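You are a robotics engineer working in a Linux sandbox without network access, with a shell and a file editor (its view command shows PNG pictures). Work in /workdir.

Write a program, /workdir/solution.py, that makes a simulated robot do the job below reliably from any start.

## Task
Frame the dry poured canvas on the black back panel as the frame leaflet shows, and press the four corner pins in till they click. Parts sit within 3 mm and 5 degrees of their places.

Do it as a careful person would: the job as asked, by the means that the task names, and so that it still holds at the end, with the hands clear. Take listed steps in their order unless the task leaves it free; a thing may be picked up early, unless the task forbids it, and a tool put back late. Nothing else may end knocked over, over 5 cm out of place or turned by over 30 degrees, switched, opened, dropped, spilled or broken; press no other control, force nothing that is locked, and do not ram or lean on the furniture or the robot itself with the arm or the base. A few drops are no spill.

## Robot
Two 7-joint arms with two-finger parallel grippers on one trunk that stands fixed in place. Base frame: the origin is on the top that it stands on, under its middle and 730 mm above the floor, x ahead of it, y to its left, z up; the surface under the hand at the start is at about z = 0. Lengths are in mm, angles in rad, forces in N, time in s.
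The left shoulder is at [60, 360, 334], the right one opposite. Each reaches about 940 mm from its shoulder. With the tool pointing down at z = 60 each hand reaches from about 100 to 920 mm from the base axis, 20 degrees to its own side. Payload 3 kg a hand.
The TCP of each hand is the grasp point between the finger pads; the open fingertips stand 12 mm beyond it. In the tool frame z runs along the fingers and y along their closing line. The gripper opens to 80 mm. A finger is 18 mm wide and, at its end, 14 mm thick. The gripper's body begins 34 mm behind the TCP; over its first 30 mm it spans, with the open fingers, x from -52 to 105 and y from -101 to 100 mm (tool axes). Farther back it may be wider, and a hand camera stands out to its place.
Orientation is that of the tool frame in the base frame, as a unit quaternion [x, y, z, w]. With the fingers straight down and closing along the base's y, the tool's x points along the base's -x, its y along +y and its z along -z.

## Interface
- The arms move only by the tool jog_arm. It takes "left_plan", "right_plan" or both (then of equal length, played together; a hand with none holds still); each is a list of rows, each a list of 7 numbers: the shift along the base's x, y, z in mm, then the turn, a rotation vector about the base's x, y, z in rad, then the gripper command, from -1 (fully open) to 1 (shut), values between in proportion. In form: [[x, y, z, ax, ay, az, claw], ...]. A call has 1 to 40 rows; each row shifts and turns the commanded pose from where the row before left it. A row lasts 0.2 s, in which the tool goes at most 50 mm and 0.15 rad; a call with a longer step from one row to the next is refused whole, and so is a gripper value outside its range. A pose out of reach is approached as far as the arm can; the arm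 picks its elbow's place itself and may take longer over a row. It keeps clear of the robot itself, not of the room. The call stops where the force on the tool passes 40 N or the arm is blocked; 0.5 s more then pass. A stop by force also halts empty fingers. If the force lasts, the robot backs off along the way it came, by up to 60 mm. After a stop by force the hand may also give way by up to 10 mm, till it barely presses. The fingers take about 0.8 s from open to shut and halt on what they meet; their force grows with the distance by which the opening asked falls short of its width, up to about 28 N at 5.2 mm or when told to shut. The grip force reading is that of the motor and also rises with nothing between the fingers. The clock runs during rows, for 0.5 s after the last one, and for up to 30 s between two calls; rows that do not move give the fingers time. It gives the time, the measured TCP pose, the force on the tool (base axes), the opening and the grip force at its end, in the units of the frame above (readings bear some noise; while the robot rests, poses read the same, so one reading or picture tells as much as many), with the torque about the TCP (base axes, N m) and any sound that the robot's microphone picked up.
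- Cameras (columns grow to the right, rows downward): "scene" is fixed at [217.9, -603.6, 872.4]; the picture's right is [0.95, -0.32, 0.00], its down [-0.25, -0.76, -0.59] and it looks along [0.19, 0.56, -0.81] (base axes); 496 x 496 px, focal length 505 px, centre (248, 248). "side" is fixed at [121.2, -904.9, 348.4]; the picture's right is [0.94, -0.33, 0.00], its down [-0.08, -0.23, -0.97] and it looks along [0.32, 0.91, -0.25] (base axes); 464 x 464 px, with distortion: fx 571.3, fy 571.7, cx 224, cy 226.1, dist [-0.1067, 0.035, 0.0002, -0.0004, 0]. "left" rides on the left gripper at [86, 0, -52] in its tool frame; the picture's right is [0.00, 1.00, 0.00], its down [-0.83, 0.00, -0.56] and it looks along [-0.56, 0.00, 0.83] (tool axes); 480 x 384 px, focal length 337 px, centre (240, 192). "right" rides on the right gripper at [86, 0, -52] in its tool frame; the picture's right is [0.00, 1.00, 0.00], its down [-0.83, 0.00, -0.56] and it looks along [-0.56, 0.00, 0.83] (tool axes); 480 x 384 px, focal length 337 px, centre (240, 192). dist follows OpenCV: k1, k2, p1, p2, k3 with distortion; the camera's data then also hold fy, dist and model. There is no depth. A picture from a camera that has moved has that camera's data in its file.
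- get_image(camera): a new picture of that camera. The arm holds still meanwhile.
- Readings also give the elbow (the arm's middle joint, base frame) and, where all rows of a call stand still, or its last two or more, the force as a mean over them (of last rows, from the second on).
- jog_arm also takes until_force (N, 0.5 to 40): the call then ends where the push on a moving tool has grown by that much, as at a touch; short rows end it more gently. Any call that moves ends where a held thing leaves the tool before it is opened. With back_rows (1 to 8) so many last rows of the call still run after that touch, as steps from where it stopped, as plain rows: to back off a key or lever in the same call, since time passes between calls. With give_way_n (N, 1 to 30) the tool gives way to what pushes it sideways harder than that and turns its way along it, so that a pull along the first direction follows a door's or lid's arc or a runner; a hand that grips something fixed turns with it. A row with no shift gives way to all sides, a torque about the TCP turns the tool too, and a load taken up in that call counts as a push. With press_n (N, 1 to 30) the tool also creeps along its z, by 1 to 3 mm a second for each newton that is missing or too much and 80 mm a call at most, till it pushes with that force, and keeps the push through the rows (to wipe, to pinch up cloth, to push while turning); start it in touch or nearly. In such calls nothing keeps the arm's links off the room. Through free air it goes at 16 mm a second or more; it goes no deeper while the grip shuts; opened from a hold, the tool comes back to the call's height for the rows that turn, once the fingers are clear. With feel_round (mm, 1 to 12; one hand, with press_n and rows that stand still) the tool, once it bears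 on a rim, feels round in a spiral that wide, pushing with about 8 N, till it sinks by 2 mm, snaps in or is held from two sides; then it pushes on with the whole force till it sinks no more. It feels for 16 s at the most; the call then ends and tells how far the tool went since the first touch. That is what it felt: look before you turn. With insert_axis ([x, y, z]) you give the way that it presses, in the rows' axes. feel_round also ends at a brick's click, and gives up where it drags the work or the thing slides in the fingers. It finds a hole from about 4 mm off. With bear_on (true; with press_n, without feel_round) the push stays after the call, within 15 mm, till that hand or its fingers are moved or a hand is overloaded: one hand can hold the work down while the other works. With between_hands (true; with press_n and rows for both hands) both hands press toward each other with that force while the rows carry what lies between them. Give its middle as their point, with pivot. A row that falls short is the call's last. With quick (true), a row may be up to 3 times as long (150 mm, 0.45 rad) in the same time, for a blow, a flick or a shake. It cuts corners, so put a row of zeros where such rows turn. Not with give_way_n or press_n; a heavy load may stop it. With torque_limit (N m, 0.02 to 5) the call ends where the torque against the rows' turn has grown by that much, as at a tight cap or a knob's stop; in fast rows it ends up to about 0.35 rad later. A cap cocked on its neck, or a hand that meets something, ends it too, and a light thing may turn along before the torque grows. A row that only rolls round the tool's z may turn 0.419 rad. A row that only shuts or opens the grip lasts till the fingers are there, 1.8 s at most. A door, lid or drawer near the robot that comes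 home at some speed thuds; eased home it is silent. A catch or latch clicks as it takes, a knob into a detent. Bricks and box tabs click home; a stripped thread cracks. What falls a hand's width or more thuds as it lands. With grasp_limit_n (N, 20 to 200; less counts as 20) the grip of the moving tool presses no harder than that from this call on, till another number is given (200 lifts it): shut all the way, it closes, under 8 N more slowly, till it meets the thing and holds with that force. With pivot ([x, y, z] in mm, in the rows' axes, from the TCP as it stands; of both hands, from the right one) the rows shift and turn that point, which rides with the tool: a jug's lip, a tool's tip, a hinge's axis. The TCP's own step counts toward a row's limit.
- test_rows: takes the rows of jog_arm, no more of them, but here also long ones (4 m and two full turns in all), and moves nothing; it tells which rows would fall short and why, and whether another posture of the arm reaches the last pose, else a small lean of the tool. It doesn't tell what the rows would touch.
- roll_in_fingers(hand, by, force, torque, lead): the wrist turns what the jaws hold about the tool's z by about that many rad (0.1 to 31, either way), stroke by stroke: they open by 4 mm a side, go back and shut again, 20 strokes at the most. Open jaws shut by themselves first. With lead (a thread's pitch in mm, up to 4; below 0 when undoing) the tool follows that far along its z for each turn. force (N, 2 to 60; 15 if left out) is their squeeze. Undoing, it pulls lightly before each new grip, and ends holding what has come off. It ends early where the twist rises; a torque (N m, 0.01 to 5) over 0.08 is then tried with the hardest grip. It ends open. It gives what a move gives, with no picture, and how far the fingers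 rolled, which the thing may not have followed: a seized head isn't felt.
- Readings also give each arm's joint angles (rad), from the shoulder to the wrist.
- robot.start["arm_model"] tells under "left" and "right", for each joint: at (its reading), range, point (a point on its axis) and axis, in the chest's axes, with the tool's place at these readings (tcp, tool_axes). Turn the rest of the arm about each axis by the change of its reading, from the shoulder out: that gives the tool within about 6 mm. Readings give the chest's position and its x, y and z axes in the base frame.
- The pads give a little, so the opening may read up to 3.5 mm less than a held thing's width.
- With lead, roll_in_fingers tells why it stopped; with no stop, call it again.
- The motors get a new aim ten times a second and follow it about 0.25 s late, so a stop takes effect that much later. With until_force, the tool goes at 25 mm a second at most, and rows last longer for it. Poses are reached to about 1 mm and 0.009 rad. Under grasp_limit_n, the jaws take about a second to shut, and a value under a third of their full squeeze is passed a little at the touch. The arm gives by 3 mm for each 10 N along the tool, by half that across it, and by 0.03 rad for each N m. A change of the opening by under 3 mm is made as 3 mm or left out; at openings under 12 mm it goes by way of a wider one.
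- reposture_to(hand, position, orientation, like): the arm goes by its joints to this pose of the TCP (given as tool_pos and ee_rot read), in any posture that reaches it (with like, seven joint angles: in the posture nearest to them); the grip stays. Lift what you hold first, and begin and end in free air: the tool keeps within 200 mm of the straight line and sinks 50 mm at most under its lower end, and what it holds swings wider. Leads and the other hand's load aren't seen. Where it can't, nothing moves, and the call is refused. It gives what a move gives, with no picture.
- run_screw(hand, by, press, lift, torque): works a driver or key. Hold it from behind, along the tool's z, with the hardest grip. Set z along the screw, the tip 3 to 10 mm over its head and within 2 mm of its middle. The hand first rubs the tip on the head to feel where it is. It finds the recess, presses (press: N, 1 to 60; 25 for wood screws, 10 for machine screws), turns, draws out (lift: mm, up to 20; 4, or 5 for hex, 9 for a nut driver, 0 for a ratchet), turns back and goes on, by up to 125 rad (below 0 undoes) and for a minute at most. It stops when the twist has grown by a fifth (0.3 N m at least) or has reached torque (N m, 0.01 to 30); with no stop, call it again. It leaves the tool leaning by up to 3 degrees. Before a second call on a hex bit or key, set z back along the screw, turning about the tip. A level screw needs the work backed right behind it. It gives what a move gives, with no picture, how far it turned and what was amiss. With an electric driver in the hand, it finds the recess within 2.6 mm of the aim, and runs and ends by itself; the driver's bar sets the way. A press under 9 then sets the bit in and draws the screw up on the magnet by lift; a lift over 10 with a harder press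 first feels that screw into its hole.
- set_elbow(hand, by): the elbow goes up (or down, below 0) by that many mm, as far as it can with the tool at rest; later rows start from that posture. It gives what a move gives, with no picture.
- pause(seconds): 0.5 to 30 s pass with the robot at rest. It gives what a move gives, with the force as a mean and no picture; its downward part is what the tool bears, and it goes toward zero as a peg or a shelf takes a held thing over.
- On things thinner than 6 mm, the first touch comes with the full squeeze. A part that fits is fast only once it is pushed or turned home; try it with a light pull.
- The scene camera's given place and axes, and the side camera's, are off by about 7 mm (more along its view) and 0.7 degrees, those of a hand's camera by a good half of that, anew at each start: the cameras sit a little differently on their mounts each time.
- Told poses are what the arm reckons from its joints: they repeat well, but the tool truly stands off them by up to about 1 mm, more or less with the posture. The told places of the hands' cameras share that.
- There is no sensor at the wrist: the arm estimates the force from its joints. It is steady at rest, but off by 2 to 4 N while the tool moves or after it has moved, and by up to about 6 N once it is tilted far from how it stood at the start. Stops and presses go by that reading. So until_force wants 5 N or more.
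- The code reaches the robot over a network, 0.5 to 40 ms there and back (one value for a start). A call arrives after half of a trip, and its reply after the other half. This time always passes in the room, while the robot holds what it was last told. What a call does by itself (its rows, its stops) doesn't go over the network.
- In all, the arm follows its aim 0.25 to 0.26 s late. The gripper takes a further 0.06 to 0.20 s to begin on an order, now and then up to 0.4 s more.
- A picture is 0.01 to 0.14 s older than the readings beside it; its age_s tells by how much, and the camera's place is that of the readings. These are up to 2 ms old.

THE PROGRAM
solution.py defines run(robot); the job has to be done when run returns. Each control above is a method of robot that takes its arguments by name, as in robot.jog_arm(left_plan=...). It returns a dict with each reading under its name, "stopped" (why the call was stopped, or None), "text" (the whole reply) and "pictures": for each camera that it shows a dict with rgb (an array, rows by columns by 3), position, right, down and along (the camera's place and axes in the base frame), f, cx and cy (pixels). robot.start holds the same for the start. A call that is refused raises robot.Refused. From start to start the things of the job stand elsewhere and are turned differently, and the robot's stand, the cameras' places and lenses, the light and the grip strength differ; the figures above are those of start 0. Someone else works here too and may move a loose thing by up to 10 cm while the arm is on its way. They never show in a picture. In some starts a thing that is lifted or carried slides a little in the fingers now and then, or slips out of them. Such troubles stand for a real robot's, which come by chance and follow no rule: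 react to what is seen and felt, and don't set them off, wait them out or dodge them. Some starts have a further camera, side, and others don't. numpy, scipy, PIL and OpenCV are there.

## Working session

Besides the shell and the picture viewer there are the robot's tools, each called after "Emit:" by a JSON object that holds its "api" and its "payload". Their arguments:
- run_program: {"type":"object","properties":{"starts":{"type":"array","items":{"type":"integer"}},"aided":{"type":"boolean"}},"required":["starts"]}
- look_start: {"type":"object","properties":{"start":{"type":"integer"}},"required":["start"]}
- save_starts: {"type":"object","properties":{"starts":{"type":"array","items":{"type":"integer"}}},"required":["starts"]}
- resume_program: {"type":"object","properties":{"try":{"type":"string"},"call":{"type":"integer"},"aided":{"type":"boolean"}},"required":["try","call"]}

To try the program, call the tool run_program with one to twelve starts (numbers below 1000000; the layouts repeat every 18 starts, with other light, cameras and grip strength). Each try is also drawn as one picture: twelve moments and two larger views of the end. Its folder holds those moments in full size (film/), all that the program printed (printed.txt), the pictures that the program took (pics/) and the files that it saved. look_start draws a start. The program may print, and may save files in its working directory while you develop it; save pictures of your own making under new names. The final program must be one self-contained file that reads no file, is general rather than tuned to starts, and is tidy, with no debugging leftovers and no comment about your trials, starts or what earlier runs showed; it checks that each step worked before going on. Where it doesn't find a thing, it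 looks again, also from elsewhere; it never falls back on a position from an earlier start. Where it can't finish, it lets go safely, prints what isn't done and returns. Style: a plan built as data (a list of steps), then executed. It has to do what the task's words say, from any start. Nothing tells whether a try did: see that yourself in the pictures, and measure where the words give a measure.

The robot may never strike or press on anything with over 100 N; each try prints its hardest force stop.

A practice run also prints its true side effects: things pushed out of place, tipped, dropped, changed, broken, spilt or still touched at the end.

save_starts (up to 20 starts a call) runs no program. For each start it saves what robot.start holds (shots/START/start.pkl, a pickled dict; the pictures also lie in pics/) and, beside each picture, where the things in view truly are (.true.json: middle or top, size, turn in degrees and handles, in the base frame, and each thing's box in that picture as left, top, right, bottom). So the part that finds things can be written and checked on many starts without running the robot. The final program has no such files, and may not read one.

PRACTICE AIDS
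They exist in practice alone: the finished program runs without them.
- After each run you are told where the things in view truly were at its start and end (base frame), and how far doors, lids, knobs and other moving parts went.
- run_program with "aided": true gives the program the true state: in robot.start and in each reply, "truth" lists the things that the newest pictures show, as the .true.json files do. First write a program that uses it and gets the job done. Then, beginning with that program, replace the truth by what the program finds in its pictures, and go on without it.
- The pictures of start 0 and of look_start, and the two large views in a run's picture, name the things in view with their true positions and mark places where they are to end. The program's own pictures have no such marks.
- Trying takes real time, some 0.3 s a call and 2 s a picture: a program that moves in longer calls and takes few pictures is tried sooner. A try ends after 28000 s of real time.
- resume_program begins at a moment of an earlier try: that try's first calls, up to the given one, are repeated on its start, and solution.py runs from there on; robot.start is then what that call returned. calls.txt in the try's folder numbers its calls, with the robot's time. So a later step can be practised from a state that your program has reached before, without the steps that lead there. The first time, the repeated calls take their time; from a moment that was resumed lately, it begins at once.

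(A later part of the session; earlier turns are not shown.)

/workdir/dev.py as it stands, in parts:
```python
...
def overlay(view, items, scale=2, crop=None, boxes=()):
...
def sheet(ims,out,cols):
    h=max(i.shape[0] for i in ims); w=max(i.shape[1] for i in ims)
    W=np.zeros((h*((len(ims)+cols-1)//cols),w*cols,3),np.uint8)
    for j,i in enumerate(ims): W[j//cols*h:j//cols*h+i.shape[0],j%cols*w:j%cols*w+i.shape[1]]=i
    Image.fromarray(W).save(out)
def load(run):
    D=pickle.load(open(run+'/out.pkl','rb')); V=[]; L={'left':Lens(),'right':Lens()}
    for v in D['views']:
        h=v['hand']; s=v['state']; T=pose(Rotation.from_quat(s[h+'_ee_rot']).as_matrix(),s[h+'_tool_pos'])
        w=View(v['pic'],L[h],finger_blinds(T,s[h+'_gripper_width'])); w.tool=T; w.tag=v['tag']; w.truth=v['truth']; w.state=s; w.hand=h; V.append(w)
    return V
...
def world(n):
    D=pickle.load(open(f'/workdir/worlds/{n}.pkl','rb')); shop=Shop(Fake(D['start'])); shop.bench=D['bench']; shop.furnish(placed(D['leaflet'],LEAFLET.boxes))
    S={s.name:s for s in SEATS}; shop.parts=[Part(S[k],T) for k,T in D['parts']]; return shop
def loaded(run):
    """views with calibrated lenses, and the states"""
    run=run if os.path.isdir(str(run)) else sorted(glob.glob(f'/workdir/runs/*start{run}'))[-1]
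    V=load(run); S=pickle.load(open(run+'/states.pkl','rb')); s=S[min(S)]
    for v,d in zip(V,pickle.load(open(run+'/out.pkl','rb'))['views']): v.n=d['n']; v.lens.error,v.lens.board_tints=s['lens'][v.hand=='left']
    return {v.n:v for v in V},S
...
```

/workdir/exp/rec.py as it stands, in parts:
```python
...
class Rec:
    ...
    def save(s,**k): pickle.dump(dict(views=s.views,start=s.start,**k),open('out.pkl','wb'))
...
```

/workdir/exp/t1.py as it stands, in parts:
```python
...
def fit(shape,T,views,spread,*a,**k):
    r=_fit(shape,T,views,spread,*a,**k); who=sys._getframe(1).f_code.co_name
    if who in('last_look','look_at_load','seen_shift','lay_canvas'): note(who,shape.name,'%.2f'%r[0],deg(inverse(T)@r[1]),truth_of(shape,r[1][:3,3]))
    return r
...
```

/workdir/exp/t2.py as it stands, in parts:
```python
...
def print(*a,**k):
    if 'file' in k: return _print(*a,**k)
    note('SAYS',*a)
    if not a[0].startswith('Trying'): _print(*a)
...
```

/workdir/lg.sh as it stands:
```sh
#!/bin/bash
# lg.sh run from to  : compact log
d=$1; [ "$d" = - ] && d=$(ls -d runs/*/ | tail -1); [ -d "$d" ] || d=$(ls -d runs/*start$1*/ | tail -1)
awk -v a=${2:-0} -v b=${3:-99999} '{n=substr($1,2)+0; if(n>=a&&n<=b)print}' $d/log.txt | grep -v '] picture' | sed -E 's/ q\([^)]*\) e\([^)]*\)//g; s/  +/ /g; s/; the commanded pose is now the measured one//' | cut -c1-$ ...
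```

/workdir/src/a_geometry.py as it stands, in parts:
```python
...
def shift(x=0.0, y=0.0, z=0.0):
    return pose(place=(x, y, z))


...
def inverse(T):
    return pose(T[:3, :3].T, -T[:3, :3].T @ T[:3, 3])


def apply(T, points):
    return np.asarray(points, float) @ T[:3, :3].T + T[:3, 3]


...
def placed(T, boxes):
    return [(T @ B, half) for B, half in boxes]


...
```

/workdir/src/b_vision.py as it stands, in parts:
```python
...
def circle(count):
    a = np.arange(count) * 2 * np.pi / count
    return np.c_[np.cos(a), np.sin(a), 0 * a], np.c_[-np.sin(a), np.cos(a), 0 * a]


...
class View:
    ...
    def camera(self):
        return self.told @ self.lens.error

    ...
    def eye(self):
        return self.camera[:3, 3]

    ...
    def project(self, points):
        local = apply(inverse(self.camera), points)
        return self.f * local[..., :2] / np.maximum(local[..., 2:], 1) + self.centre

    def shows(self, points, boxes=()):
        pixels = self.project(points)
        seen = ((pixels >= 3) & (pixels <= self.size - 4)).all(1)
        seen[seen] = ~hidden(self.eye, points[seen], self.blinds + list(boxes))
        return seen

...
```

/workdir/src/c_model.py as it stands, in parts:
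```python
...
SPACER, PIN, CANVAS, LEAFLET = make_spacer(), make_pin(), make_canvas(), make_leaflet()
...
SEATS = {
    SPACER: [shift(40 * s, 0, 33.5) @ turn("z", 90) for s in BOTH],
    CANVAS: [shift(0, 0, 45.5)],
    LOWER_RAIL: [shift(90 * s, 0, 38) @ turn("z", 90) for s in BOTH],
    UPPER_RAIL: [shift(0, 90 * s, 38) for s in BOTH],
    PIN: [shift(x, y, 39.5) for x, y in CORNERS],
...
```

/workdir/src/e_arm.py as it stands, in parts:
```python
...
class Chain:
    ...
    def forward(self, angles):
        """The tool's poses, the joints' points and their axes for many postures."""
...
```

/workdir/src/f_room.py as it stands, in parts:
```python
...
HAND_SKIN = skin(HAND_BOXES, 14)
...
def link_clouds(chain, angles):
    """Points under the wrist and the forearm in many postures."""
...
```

```bash
cd /workdir; grep -E '^\[(22[0-7])\]' runs/024_start214/log.txt | cut -c1-330; W=190 ./lg.sh - | grep -E 'press_pin|click' | head -30; cat > /tmp/a1.py <<'E'
exec(open('/workdir/dev.py').read())
V,S=loaded(214)
ims=[]
for n in (303,306,326,333,336,400):
    n=max(k for k in V if k<=n)
    v=V[n]; im=cv2.resize(v.rgb.astype(np.uint8),None,fx=1.25,fy=1.25,interpolation=cv2.INTER_CUBIC)[::-1,::-1]; ims.append(im)
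sheet(ims,'v/a.png',3)
E
rm -f v/a.png; python3 /tmp/a1.py
```

```text
[220] test inspect/close_views/within_reach/reaches every row is in reach
[221] jog inspect/close_views  t=490 L16 p(413.6 390.6 180.6) F(-0.4 -1.7 -0.6) w80.0 q(0.3 -0.3 -0.4 2.8 -0.1 0.7 0.7) e(50 398 658) 
[222] rep inspect/close_views/straighten  t=492 L0 p(416.4 389.6 179.5) F(0.5 -0.4 -0.4) w80.0 q(-0.1 -0.3 -0.0 2.8 0.1 0.7 0.5) e(57 362 661) 
[223] picture 57 inspect/close_views left
[224] test inspect/close_views/within_reach/reaches every row is in reach
[225] jog inspect/close_views  t=497 L16 p(511.7 440.9 157.1) F(2.2 -2.7 0.6) w80.0 q(-0.2 0.6 -0.1 1.8 0.1 1.7 0.1) e(291 403 561) stopped in row 15 (left hand): the arm was blocked (hand on something outside); the commanded pose is now the measured one
[225] # SAYS Trying again: the left arm stopped short (stopped in row 15 (left hand): the arm was blocked (hand on something outside); the commanded pose is now the measured one).
[225] # STATE upper rail cpu 132 real 314
[226] test inspect/close_views/within_reach/reaches every row is in reach
[227] jog inspect/close_views  t=504 L7 p(482.4 426.8 178.1) F(0.1 -0.6 -0.4) w80.0 q(-0.1 0.2 -0.1 2.2 0.1 1.3 0.1) e(207 384 625) 
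[1311] jog press_pin t=3992 L32 p(444.6 137.1 103.9) F(-0.2 -1.3 -0.6) w0.0 
[1312] jog press_pin/touch {'until_force': 6} t=3995 L11 p(444.8 137.7 76.2) F(-1.9 -1.1 0.0) w0.0 stopped in row 11 (left hand): the force on the tool changed by as much as was asked; the c
[1313] jog press_pin/touch {'until_force': 28} t=3998 L13 p(445.1 137.5 76.1) F(-1.2 -0.3 1.1) w0.0 stopped in row 13 (left hand): the force on the tool changed by as much as was asked; the 
[1314] jog press_pin t=3999 L2 p(444.2 137.3 76.3) F(-0.9 -0.6 -0.9) w0.0 
[1315] jog press_pin/touch {'until_force': 28} t=4002 L13 p(444.7 137.1 76.3) F(-1.6 -0.9 1.1) w0.0 stopped in row 12 (left hand): the force on the tool changed by as much as was asked; the 
[1316] jog press_pin t=4004 L4 p(443.5 138.1 103.7) F(0.9 -1.7 -2.7) w0.0 
[1323] jog press_pin t=4018 L18 p(444.2 138.5 102.0) F(0.2 -0.1 0.2) w0.0 
[1324] jog press_pin/touch {'until_force': 6} t=4021 L11 p(444.6 138.2 76.3) F(0.1 -0.7 1.9) w0.0 stopped in row 11 (left hand): the force on the tool changed by as much as was asked; the co
[1325] jog press_pin/touch {'until_force': 28} t=4024 L13 p(444.7 138.0 76.3) F(1.2 -0.7 2.0) w0.0 stopped in row 11 (left hand): the force on the tool changed by as much as was asked; the c
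[1326] jog press_pin t=4025 L2 p(444.7 138.0 76.3) F(0.6 -0.7 0.8) w0.0 
[1327] jog press_pin/touch {'until_force': 28} t=4028 L13 p(444.9 138.1 76.3) F(0.3 -0.5 1.8) w0.0 stopped in row 12 (left hand): the force on the tool changed by as much as was asked; the c
[1328] jog press_pin t=4029 L4 p(444.1 137.8 103.1) F(-0.4 -0.7 -1.3) w0.0 
[1335] jog press_pin t=4044 L18 p(444.3 138.2 102.2) F(-1.5 -0.2 -0.9) w0.0 
[1336] jog press_pin/touch {'until_force': 6} t=4047 L10 p(443.9 137.8 76.1) F(0.5 -1.0 0.0) w0.0 stopped in row 10 (left hand): the force on the tool changed by as much as was asked; the co
[1337] jog press_pin/touch {'until_force': 28} t=4050 L13 p(444.3 137.8 76.1) F(0.0 0.7 0.7) w0.0 stopped in row 13 (left hand): the force on the tool changed by as much as was asked; the co
[1338] jog press_pin t=4051 L2 p(444.3 137.8 76.1) F(0.1 0.6 -0.4) w0.0 
[1339] jog press_pin/touch {'until_force': 28} t=4054 L13 p(444.2 137.8 76.1) F(1.4 -0.2 0.0) w0.0 stopped in row 13 (left hand): the force on the tool changed by as much as was asked; the c
[1340] jog press_pin t=4055 L4 p(443.8 138.1 103.3) F(-0.5 0.0 -1.7) w0.0 
```

View /workdir/v/a.png

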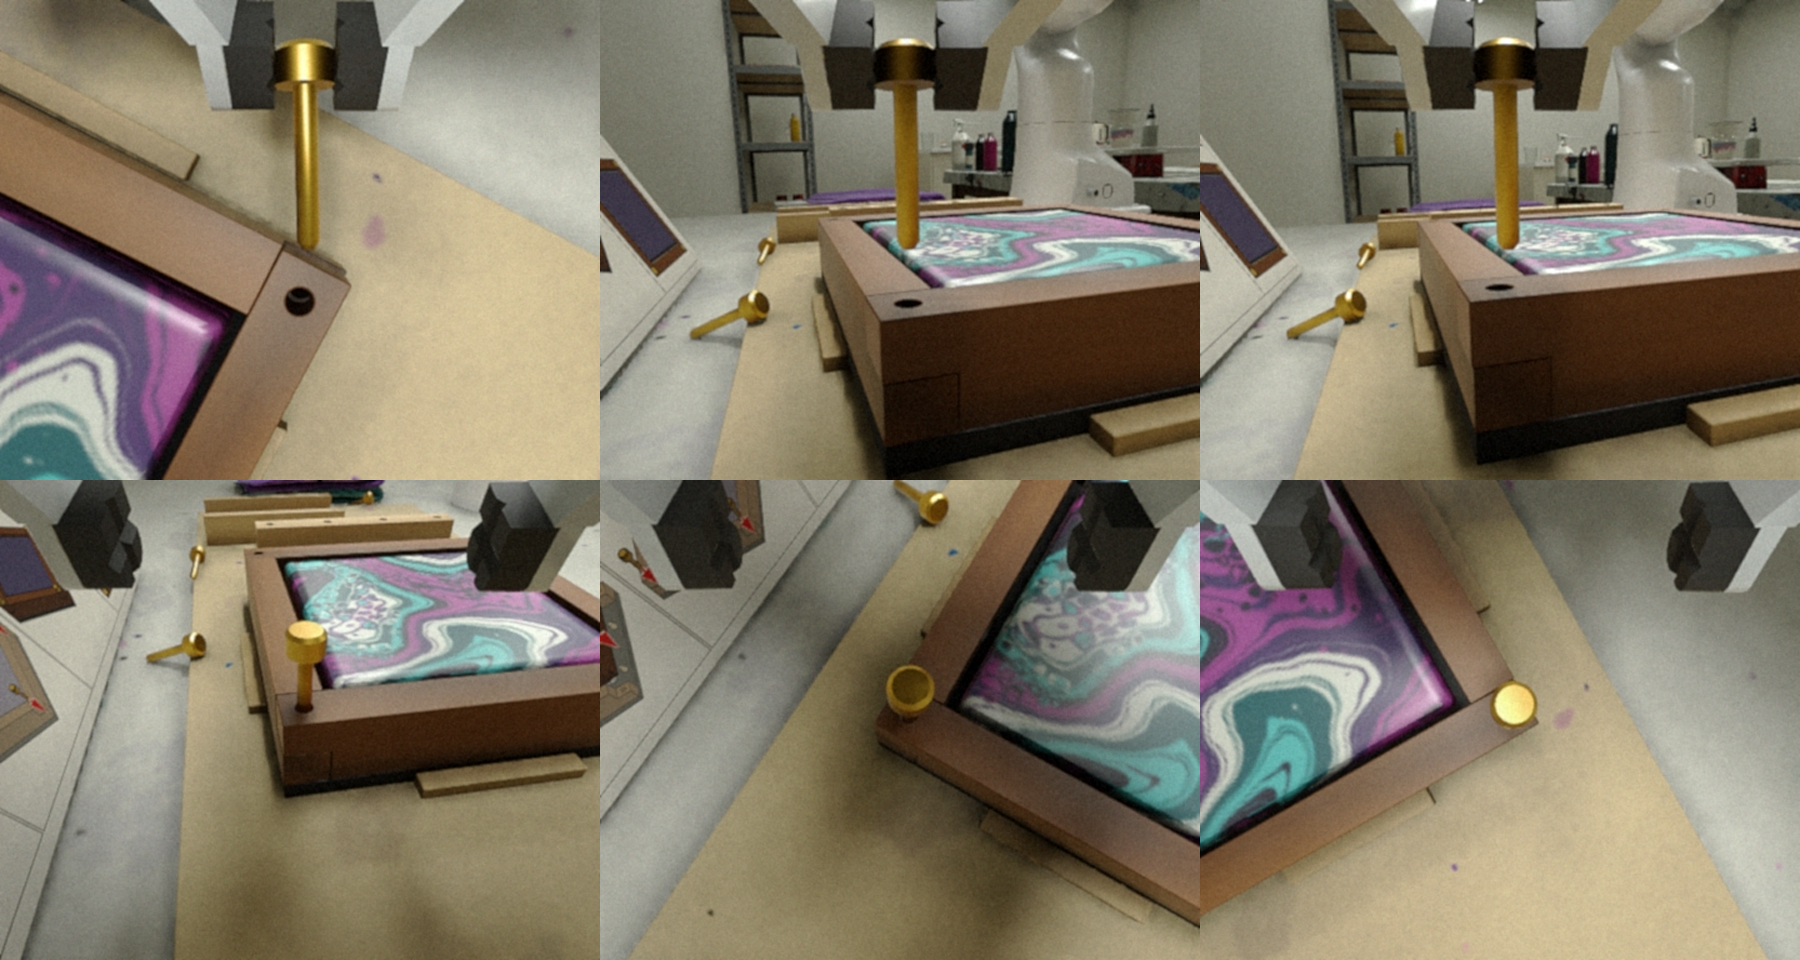

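```bash
cd /workdir; cat > /tmp/a2.py <<'E'
import pickle,sys
D=pickle.load(open(sys.argv[1]+'/out.pkl','rb')); last={}
for v in D['views']:
    for t in v['truth'] or []:
        if t['name']=='corner pin' and t['centre'][2]>30:
            k=(round(t['centre'][0]/40),round(t['centre'][1]/40))
            if (t.get('tilt') or 0)<20 and last.get(k)!=t['centre'][2]: print(v['n'],v['tag'],t['centre'],t.get('tilt'),t.get('size'))
            last[k]=t['centre'][2]
E
python3 /tmp/a2.py runs/024_start214; grep -c -i click runs/024_start214/calls.txt; grep -i -E 'sound|click' runs/024_start214/calls.txt | head; sed -n 328,331p runs/024_start214/calls.txt | cut -c1-300; W=170 ./lg.sh - 327 331; W=170 ./lg.sh - 1295 1311 | grep -v test
```

```text
306 seat_pin/look_at_load [443.0, 139.0, 95.0] 1 [15.0, 15.0, 49.0]
310 seat_pin/look_at_load [444.0, 141.0, 90.0] 1 [15.0, 15.0, 49.0]
333 inspect/close_views [443.0, 139.0, 65.0] 1 [15.0, 15.0, 49.0]
390 seat_pin/look_at_load [263.0, 140.0, 93.0] 1 [15.0, 15.0, 49.0]
397 inspect/close_views [261.0, 137.0, 65.0] 5 [15.0, 15.0, 49.0]
1068 seat_pin/look_at_load [442.0, 140.0, 95.0] 4 [15.0, 15.0, 49.0]
1068 seat_pin/look_at_load [444.0, 145.0, 64.0] 14 [15.0, 15.0, 49.0]
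1068 seat_pin/look_at_load [262.0, 140.0, 47.0] 8 [15.0, 15.0, 49.0]
1072 seat_pin/look_at_load [445.0, 137.0, 90.0] 7 [15.0, 15.0, 49.0]
1072 seat_pin/look_at_load [263.0, 138.0, 47.0] 1 [15.0, 15.0, 49.0]
1076 seat_pin/look_at_load [447.0, 138.0, 91.0] 12 [15.0, 15.0, 49.0]
1076 seat_pin/look_at_load [445.0, 143.0, 63.0] 12 [15.0, 15.0, 49.0]
1080 seat_pin/look_at_load [447.0, 138.0, 90.0] 8 [15.0, 15.0, 49.0]
1088 seat_pin/look_at_load [444.0, 135.0, 89.0] 9 [15.0, 15.0, 49.0]
1092 seat_pin/look_at_load [444.0, 134.0, 90.0] 9 [15.0, 15.0, 49.0]
1092 seat_pin/look_at_load [443.0, 139.0, 40.0] 0 [15.0, 15.0, 49.0]
1124 seat_pin/look_at_load [444.0, 143.0, 93.0] 8 [15.0, 15.0, 49.0]
1128 seat_pin/look_at_load [445.0, 144.0, 91.0] 15 [15.0, 15.0, 49.0]
1132 seat_pin/look_at_load [447.0, 143.0, 90.0] 14 [15.0, 15.0, 49.0]
1136 seat_pin/look_at_load [445.0, 145.0, 91.0] 13 [15.0, 15.0, 49.0]
1148 seat_pin/look_at_load [446.0, 144.0, 90.0] 17 [15.0, 15.0, 49.0]
1180 seat_pin/look_at_load [443.0, 142.0, 95.0] 1 [15.0, 15.0, 49.0]
1184 seat_pin/look_at_load [443.0, 143.0, 89.0] 1 [15.0, 15.0, 49.0]
1188 seat_pin/look_at_load [445.0, 142.0, 90.0] 1 [15.0, 15.0, 49.0]
1196 seat_pin/look_at_load [443.0, 139.0, 39.0] 0 [15.0, 15.0, 49.0]
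1211 recover/lay_down/look_at_load [443.0, 139.0, 40.0] 0 [15.0, 15.0, 49.0]
1235 seat_pin/look_at_load [445.0, 140.0, 93.0] 1 [15.0, 15.0, 49.0]
1239 seat_pin/look_at_load [442.0, 141.0, 95.0] 2 [15.0, 15.0, 49.0]
1239 seat_pin/look_at_load [443.0, 139.0, 39.0] 0 [15.0, 15.0, 49.0]
1243 seat_pin/look_at_load [446.0, 142.0, 98.0] 1 [15.0, 15.0, 49.0]
1247 seat_pin/look_at_load [444.0, 140.0, 99.0] 3 [15.0, 15.0, 49.0]
1255 seat_pin/look_at_load [440.0, 138.0, 99.0] 3 [15.0, 15.0, 49.0]
1255 seat_pin/look_at_load [443.0, 139.0, 39.0] 0 [15.0, 15.0, 49.0]
1259 seat_pin/look_at_load [441.0, 135.0, 99.0] 3 [15.0, 15.0, 49.0]
1259 seat_pin/look_at_load [443.0, 139.0, 39.0] 0 [15.0, 15.0, 49.0]
1288 seat_pin/look_at_load [444.0, 138.0, 94.0] 2 [15.0, 15.0, 49.0]
1288 seat_pin/look_at_load [443.0, 139.0, 39.0] 0 [15.0, 15.0, 49.0]
1292 seat_pin/look_at_load [443.0, 141.0, 89.0] 7 [15.0, 15.0, 49.0]
1296 seat_pin/look_at_load [446.0, 141.0, 91.0] 6 [15.0, 15.0, 49.0]
1300 seat_pin/look_at_load [443.0, 139.0, 40.0] 0 [15.0, 15.0, 49.0]
1319 inspect/close_views [443.0, 139.0, 39.0] 0 [15.0, 15.0, 49.0]
0
328 682.9 s jog_arm
329 684.2 s jog_arm
330 685.8 s jog_arm
331 686.7 s test_rows
[327] jog seat_pin t=680 L2 p(445.1 147.5 105.9) F(-3.1 0.8 0.0) w13.4 
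[328] jog seat_pin/touch {'until_force': 6} t=683 L18 p(445.2 147.7 85.1) F(-1.5 0.6 -0.8) w13.4 stopped in row 13 (left hand): the force on the tool changed by as much a
[329] jog seat_pin/let_go/set_gap t=684 L3 p(445.2 147.8 85.0) F(-1.1 0.8 -1.0) w21.5 
[330] jog seat_pin/let_go t=686 L5 p(444.6 147.8 118.7) F(-2.6 1.0 -2.7) w21.5 
[330] # STATE pin cpu 178 real 467
[331] test inspect/close_views/within_reach/reaches every row is in reach
[1295] jog seat_pin t=3964 L1 p(448.1 146.7 115.2) F(-2.7 0.6 -2.5) w13.6 
[1296] # look_at_load pin 0.68 [-0.3 -0.4 0.6 -1.6 -1.3 -0. ] true-est [-0.6 2.8 1.2] tilt 6
[1296] # seen_shift upper rail 0.58 [ 0.2 -1.2 0. -0. 0. -0.2] true-est [-1.2 1.1 0.7] tilt 0
[1297] jog seat_pin t=3965 L2 p(446.5 147.4 112.4) F(-3.9 -1.1 11.1) w13.6 
[1298] jog seat_pin/touch {'until_force': 6} t=3967 L19 p(446.3 148.3 111.9) F(-2.6 -1.0 1.1) w13.6 stopped in row 3 (left hand): the force on the tool changed by as much
[1299] jog seat_pin t=3967 L1 p(445.5 148.6 114.9) F(-3.3 -0.9 -1.2) w13.6 
[1300] # look_at_load pin 0.72 [-0.8 0.2 0.3 0.4 -1.8 0. ] true-est [-0.9 3. 1.2] tilt 7
[1300] # seen_shift upper rail 0.55 [ 0.3 -0.7 0. -0. 0. -0.1] true-est [-1.1 1.6 0.7] tilt 0
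[1301] jog seat_pin t=3968 L2 p(443.0 146.8 110.1) F(-1.4 1.2 2.9) w13.4 
[1302] jog seat_pin/touch {'until_force': 6} t=3972 L19 p(443.1 147.5 80.4) F(-2.6 0.7 0.8) w13.4 stopped in row 17 (left hand): the force on the tool changed by as much 
[1303] jog seat_pin/let_go/set_gap t=3974 L3 p(442.6 146.6 80.3) F(-2.3 0.0 -0.2) w21.5 
[1304] jog seat_pin/let_go t=3975 L5 p(442.5 146.4 114.1) F(-1.8 0.1 -1.6) w21.5 
[1304] # STATE pin cpu 1713 real 3228
[1306] jog inspect/close_views t=3979 L8 p(449.3 171.9 133.6) F(-1.6 -2.1 -1.2) w80.0 
[1309] jog inspect/close_views t=3983 L14 p(428.2 126.0 138.0) F(0.7 0.0 -1.1) w80.0 
[1310] # inspect pin 0.82 [ 2.6 0.5 -6.4 8.6 0.3 -175.2] true-est [-0.3 3.4 1.9] tilt 0 at [89.9 87.4 38.1] misfit 5.1
[1311] jog press_pin t=3992 L32 p(444.6 137.1 103.9) F(-0.2 -1.3 -0.6) w0.0 
```

View /workdir/runs/024_start214/film.png

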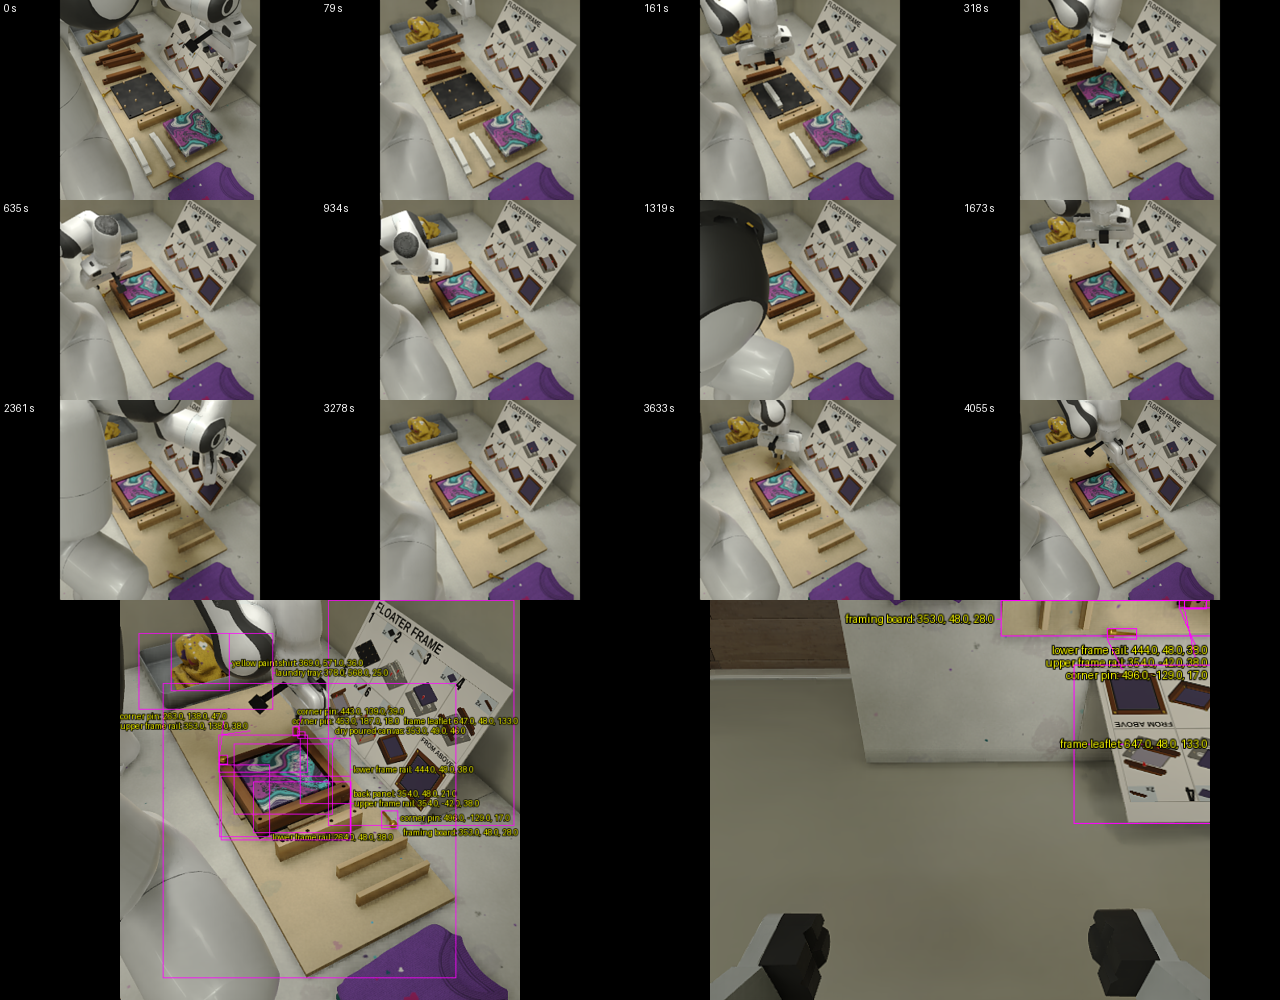

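```bash
cd /workdir; cat > /tmp/a3.py <<'E'
exec(open('/workdir/dev.py').read())
shop=world(16); L=shop.left
T,p,ax=L.chain.forward(np.array([[-0.2,0.6,-0.1,1.8,0.1,1.7,0.1]])); print(T[0],p[0]); c=link_clouds(L.chain,np.array([[-0.2,0.6,-0.1,1.8,0.1,1.7,0.1]]))[0]; print(c.max(0),c.min(0), apply(T[0],HAND_SKIN).max(0))
V,S=loaded(214)
# views that look towards +x +y from low
best=sorted(V.values(),key=lambda v:np.linalg.norm(v.project(np.array([[760,450,300.]]))[0]-v.centre) if apply(inverse(v.camera),[760,450,300])[2]>100 else 1e9)[:2]
best+=sorted(V.values(),key=lambda v:np.linalg.norm(v.project(np.array([[760,450,50.]]))[0]-v.centre) if apply(inverse(v.camera),[760,450,50])[2]>100 else 1e9)[:1]
ims=[]
for v in best:
    im=v.rgb.astype(np.uint8).copy(); print(v.n,v.eye)
    for q in [(783,y,z) for y in range(300,701,100) for z in (0,150,300)]:
        if apply(inverse(v.camera),q)[2]>50: cv2.circle(im,tuple(v.project(np.array(q,float)).astype(int).tolist()),2,(255,0,0),-1)
    ims.append(im[::-1,::-1])
ims.append(np.array(Image.open(sorted(glob.glob('runs/024_start214/film/*'))[7]).convert('RGB')))
sheet(ims,'v/a.png',4)
E
rm -f v/a.png; python3 /tmp/a3.py
```

```text
[[ -0.5  -0.4  -0.8 494.3]
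 [ -0.3   0.9  -0.3 475.6]
 [  0.8   0.1  -0.6 130.5]
 [  0.    0.    0.    1. ]] [[ 60.  360.  333.9]
 [ 60.  360.  333.9]
 [234.9 395.5 594.7]
 [299.7 416.9 548.4]
 [604.1 518.7 322. ]
 [604.1 518.7 322. ]
 [570.5 504.6 188.4]]
[683.  633.  548.4] [241.7 358.9 263.3] [712.3 612.2 305. ]
129 [269.5 -98.6 187. ]
519 [ 617.1 -427.9  182.8]
129 [269.5 -98.6 187. ]
```

View /workdir/v/a.png

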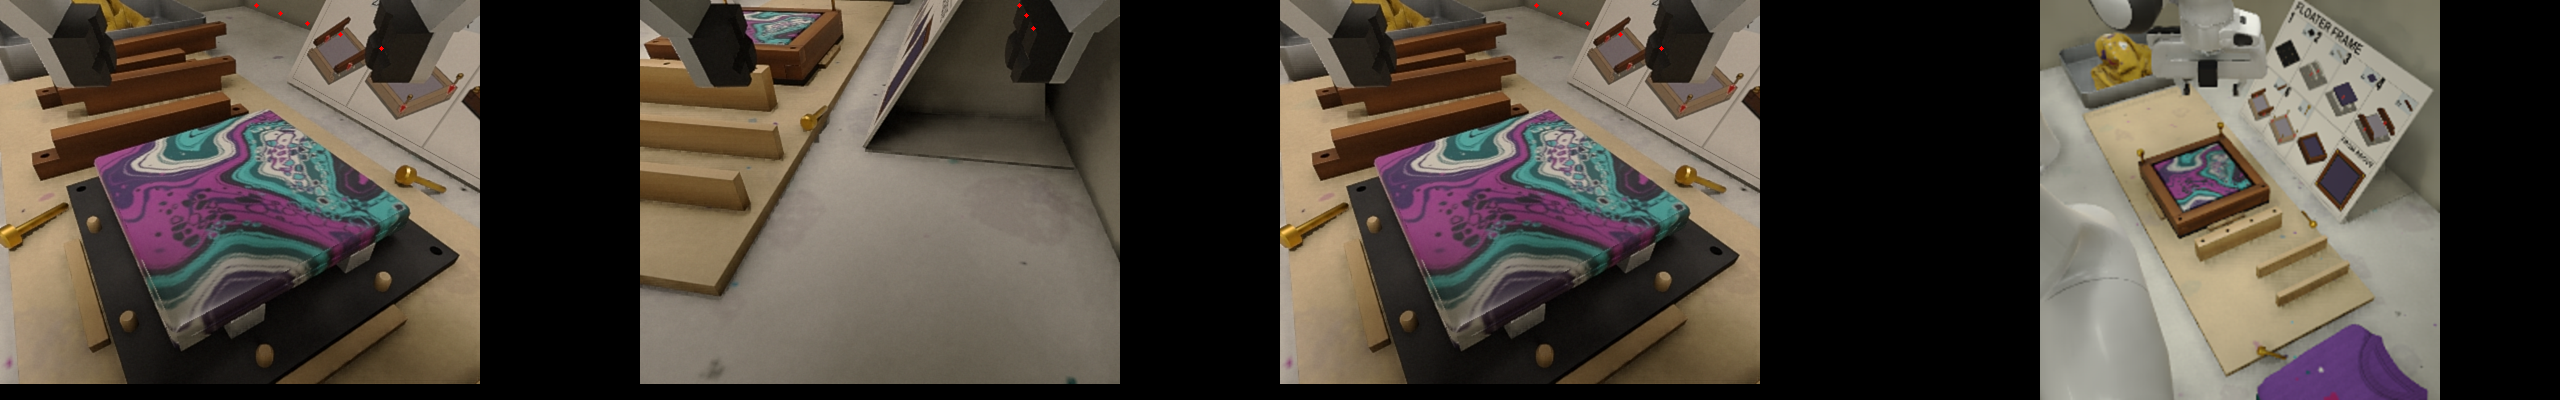

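```bash
cd /workdir; cat > /tmp/a3.py <<'E'
exec(open('/workdir/dev.py').read())
V,S=loaded(214); B=S[min(S)]['bench']
def ground(v,px,z=0):
    d=v.camera[:3,:3]@np.r_[(np.array(px)-v.centre)/v.f,1]; return apply(inverse(B),v.eye+d*(z-v.eye[2])/d[2])
print(ground(V[519],(45,215)),ground(V[519],(0,125)),ground(V[519],(253,235)))
# top-down mosaic of everything seen in the searches, at z=0
X,Y=np.meshgrid(np.arange(-420,480,1.5),np.arange(-800,760,1.5),indexing='ij'); G=apply(B,np.dstack([X,Y,0*X]).reshape(-1,3))
best=np.full(len(G),0.0); im=np.zeros((len(G),3),np.uint8)
for v in list(V.values())[::2]:
    s=v.shows(G); d=v.eye-G[s]; q=d[:,2]/np.linalg.norm(d,axis=1); k=np.flatnonzero(s)[q>best[s]]; best[k]=q[q>best[s]]
    p=np.rint(v.project(G[k])).astype(int); im[k]=v.rgb[p[:,1],p[:,0]]
im=im.reshape(*X.shape,3)
for x in (400,430): im[int((x+420)/1.5),::4]=(255,0,0)
im[::4,int((645+800)/1.5)]=(255,0,0)
Image.fromarray(im[::-1,::-1]).save('v/a.png')
E
rm -f v/a.png; python3 /tmp/a3.py
```

```text
[ 391.6 -206.    -0. ] [ 395.2 -308.1   -0. ] [ 200.  -203.4   -0. ]
```

View /workdir/v/a.png

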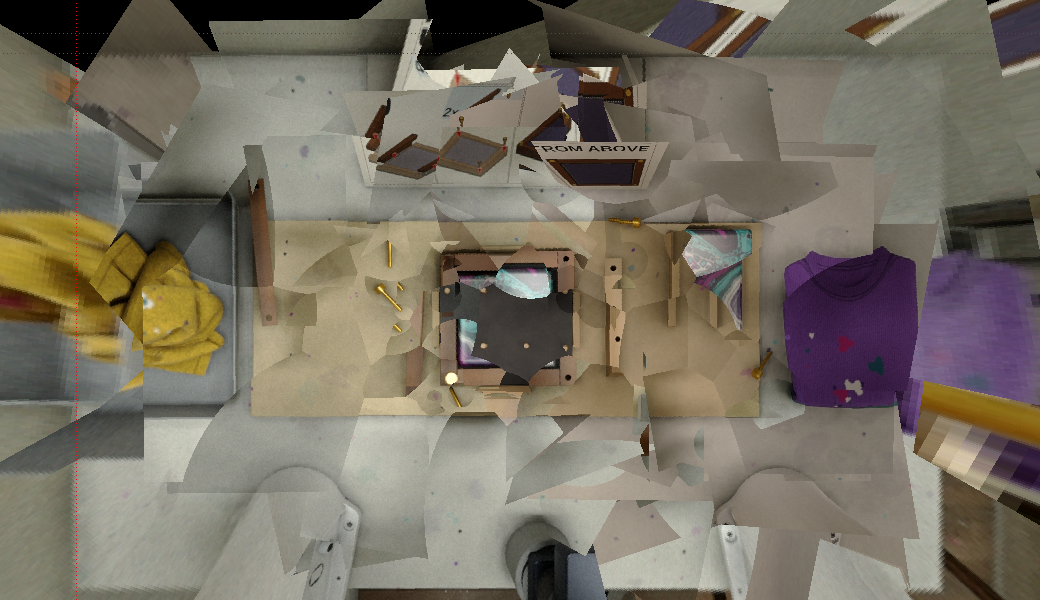

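```bash
cd /workdir; W=120 ./lg.sh - 305 313 | grep jog;  W=120 ./lg.sh - 389 394 | grep jog; cat > /tmp/a3.py <<'E'
exec(open('/workdir/dev.py').read())
V,S=loaded(214); s=S[max(k for k in S if k<300)]; B=s['bench']; SH={x.name:x for x in SEATS}
boxes=s['scenery']+[b for k,T,st in s['parts'] if k!='pin' for b in placed(T,SH[k].boxes)]
ims=[]
for ns,c in (((333,336),(90,90)),((397,400),(-90,90)),((1307,1310),(90,90))):
    views=[V[max(k for k in V if k<=n)] for n in ns]
    res=[(*fit(PIN,B@shift(*c,z),views,(1.5,1.5,3,4,4,0),boxes,(5,3,2,1.5)),z) for z in range(39,75,3)]
    print([(z,round(sc,2),round(T[2,3],1)) for sc,T,z in res])
    sc,T,_=max(res,key=lambda r:r[0]); print(T[:3,3],T[:3,2]*57,[(t['centre'],t['tilt']) for t in views[0].truth if t['name']=='corner pin' and math.dist(t['centre'],T[:3,3])<30])
    ims+=[overlay(v,[(PIN,T)],3,(300,300),boxes) for v in views]
sheet(ims,'v/a.png',6)
E
rm -f v/a.png; python3 /tmp/a3.py
```

```text
[305] jog seat_pin t=660 L21 p(445.6 147.9 117.0) F(-2.8 -0.2 0.4) w13.4 
[307] jog seat_pin t=662 L3 p(446.4 149.6 106.8) F(-2.3 -0.8 0.3) w13.4 
[308] jog seat_pin/touch {'until_force': 6} t=663 L18 p(446.5 149.5 101.8) F(-2.9 -0.4 -0.2) w13.4 stopped in row 5 (lef
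[309] jog seat_pin t=664 L3 p(446.4 149.3 112.1) F(-3.0 -0.7 -2.2) w13.4 
[311] jog seat_pin t=666 L2 p(448.4 148.8 105.4) F(-2.9 0.0 -0.5) w13.4 
[312] jog seat_pin/touch {'until_force': 6} t=667 L18 p(448.9 149.0 101.3) F(-2.3 0.0 1.0) w13.4 stopped in row 5 (left 
[313] jog seat_pin t=668 L3 p(448.4 149.0 112.2) F(-2.0 0.4 -1.8) w13.4 
[389] jog seat_pin t=915 L21 p(268.3 143.1 116.9) F(-1.0 0.8 2.8) w13.7 
[391] jog seat_pin t=916 L3 p(265.4 139.4 106.7) F(-0.1 -0.1 2.5) w13.7 
[392] jog seat_pin/touch {'until_force': 6} t=919 L15 p(265.5 139.5 87.6) F(-0.3 -1.1 3.3) w13.7 stopped in row 13 (left
[393] jog seat_pin/let_go/set_gap t=921 L3 p(265.5 139.5 87.6) F(0.0 -1.3 2.5) w21.7 
[394] jog seat_pin/let_go t=922 L5 p(264.9 139.8 121.1) F(-0.4 -1.2 0.2) w21.7 
[(39, 0.06, np.float64(39.1)), (42, 0.12, np.float64(42.9)), (45, 0.16, np.float64(44.7)), (48, 0.26, np.float64(45.3)), (51, 0.3, np.float64(50.5)), (54, 0.35, np.float64(55.3)), (57, 0.38, np.float64(57.6)), (60, 0.46, np.float64(57.8)), (63, 0.45, np.float64(64.2)), (66, 0.58, np.float64(64.7)), (69, 0.46, np.float64(67.3)), (72, 0.3, np.float64(72.5))]
[443.7 137.   64.7] [-0.5  1.  57. ] [([443.0, 139.0, 65.0], 1)]
[(39, 0.02, np.float64(37.8)), (42, 0.02, np.float64(42.6)), (45, 0.01, np.float64(42.6)), (48, 0.01, np.float64(49.8)), (51, 0.03, np.float64(50.9)), (54, 0.06, np.float64(52.6)), (57, 0.08, np.float64(57.5)), (60, 0.1, np.float64(59.6)), (63, 0.1, np.float64(63.6)), (66, 0.15, np.float64(65.2)), (69, 0.14, np.float64(68.3)), (72, 0.08, np.float64(73.4))]
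[262.2 136.6  65.2] [-0.7  3.1 56.9] [([261.0, 137.0, 65.0], 5)]
[(39, 0.77, np.float64(38.6)), (42, 0.82, np.float64(39.3)), (45, 0.41, np.float64(45.5)), (48, 0.34, np.float64(50.0)), (51, 0.26, np.float64(49.1)), (54, 0.18, np.float64(51.4)), (57, 0.1, np.float64(58.8)), (60, 0.06, np.float64(59.0)), (63, 0.1, np.float64(61.6)), (66, 0.08, np.float64(66.6)), (69, 0.07, np.float64(68.2)), (72, 0.05, np.float64(73.0))]
[443.2 137.2  39.3] [ 1.4  1.6 57. ] [([443.0, 139.0, 40.0], 0)]
```

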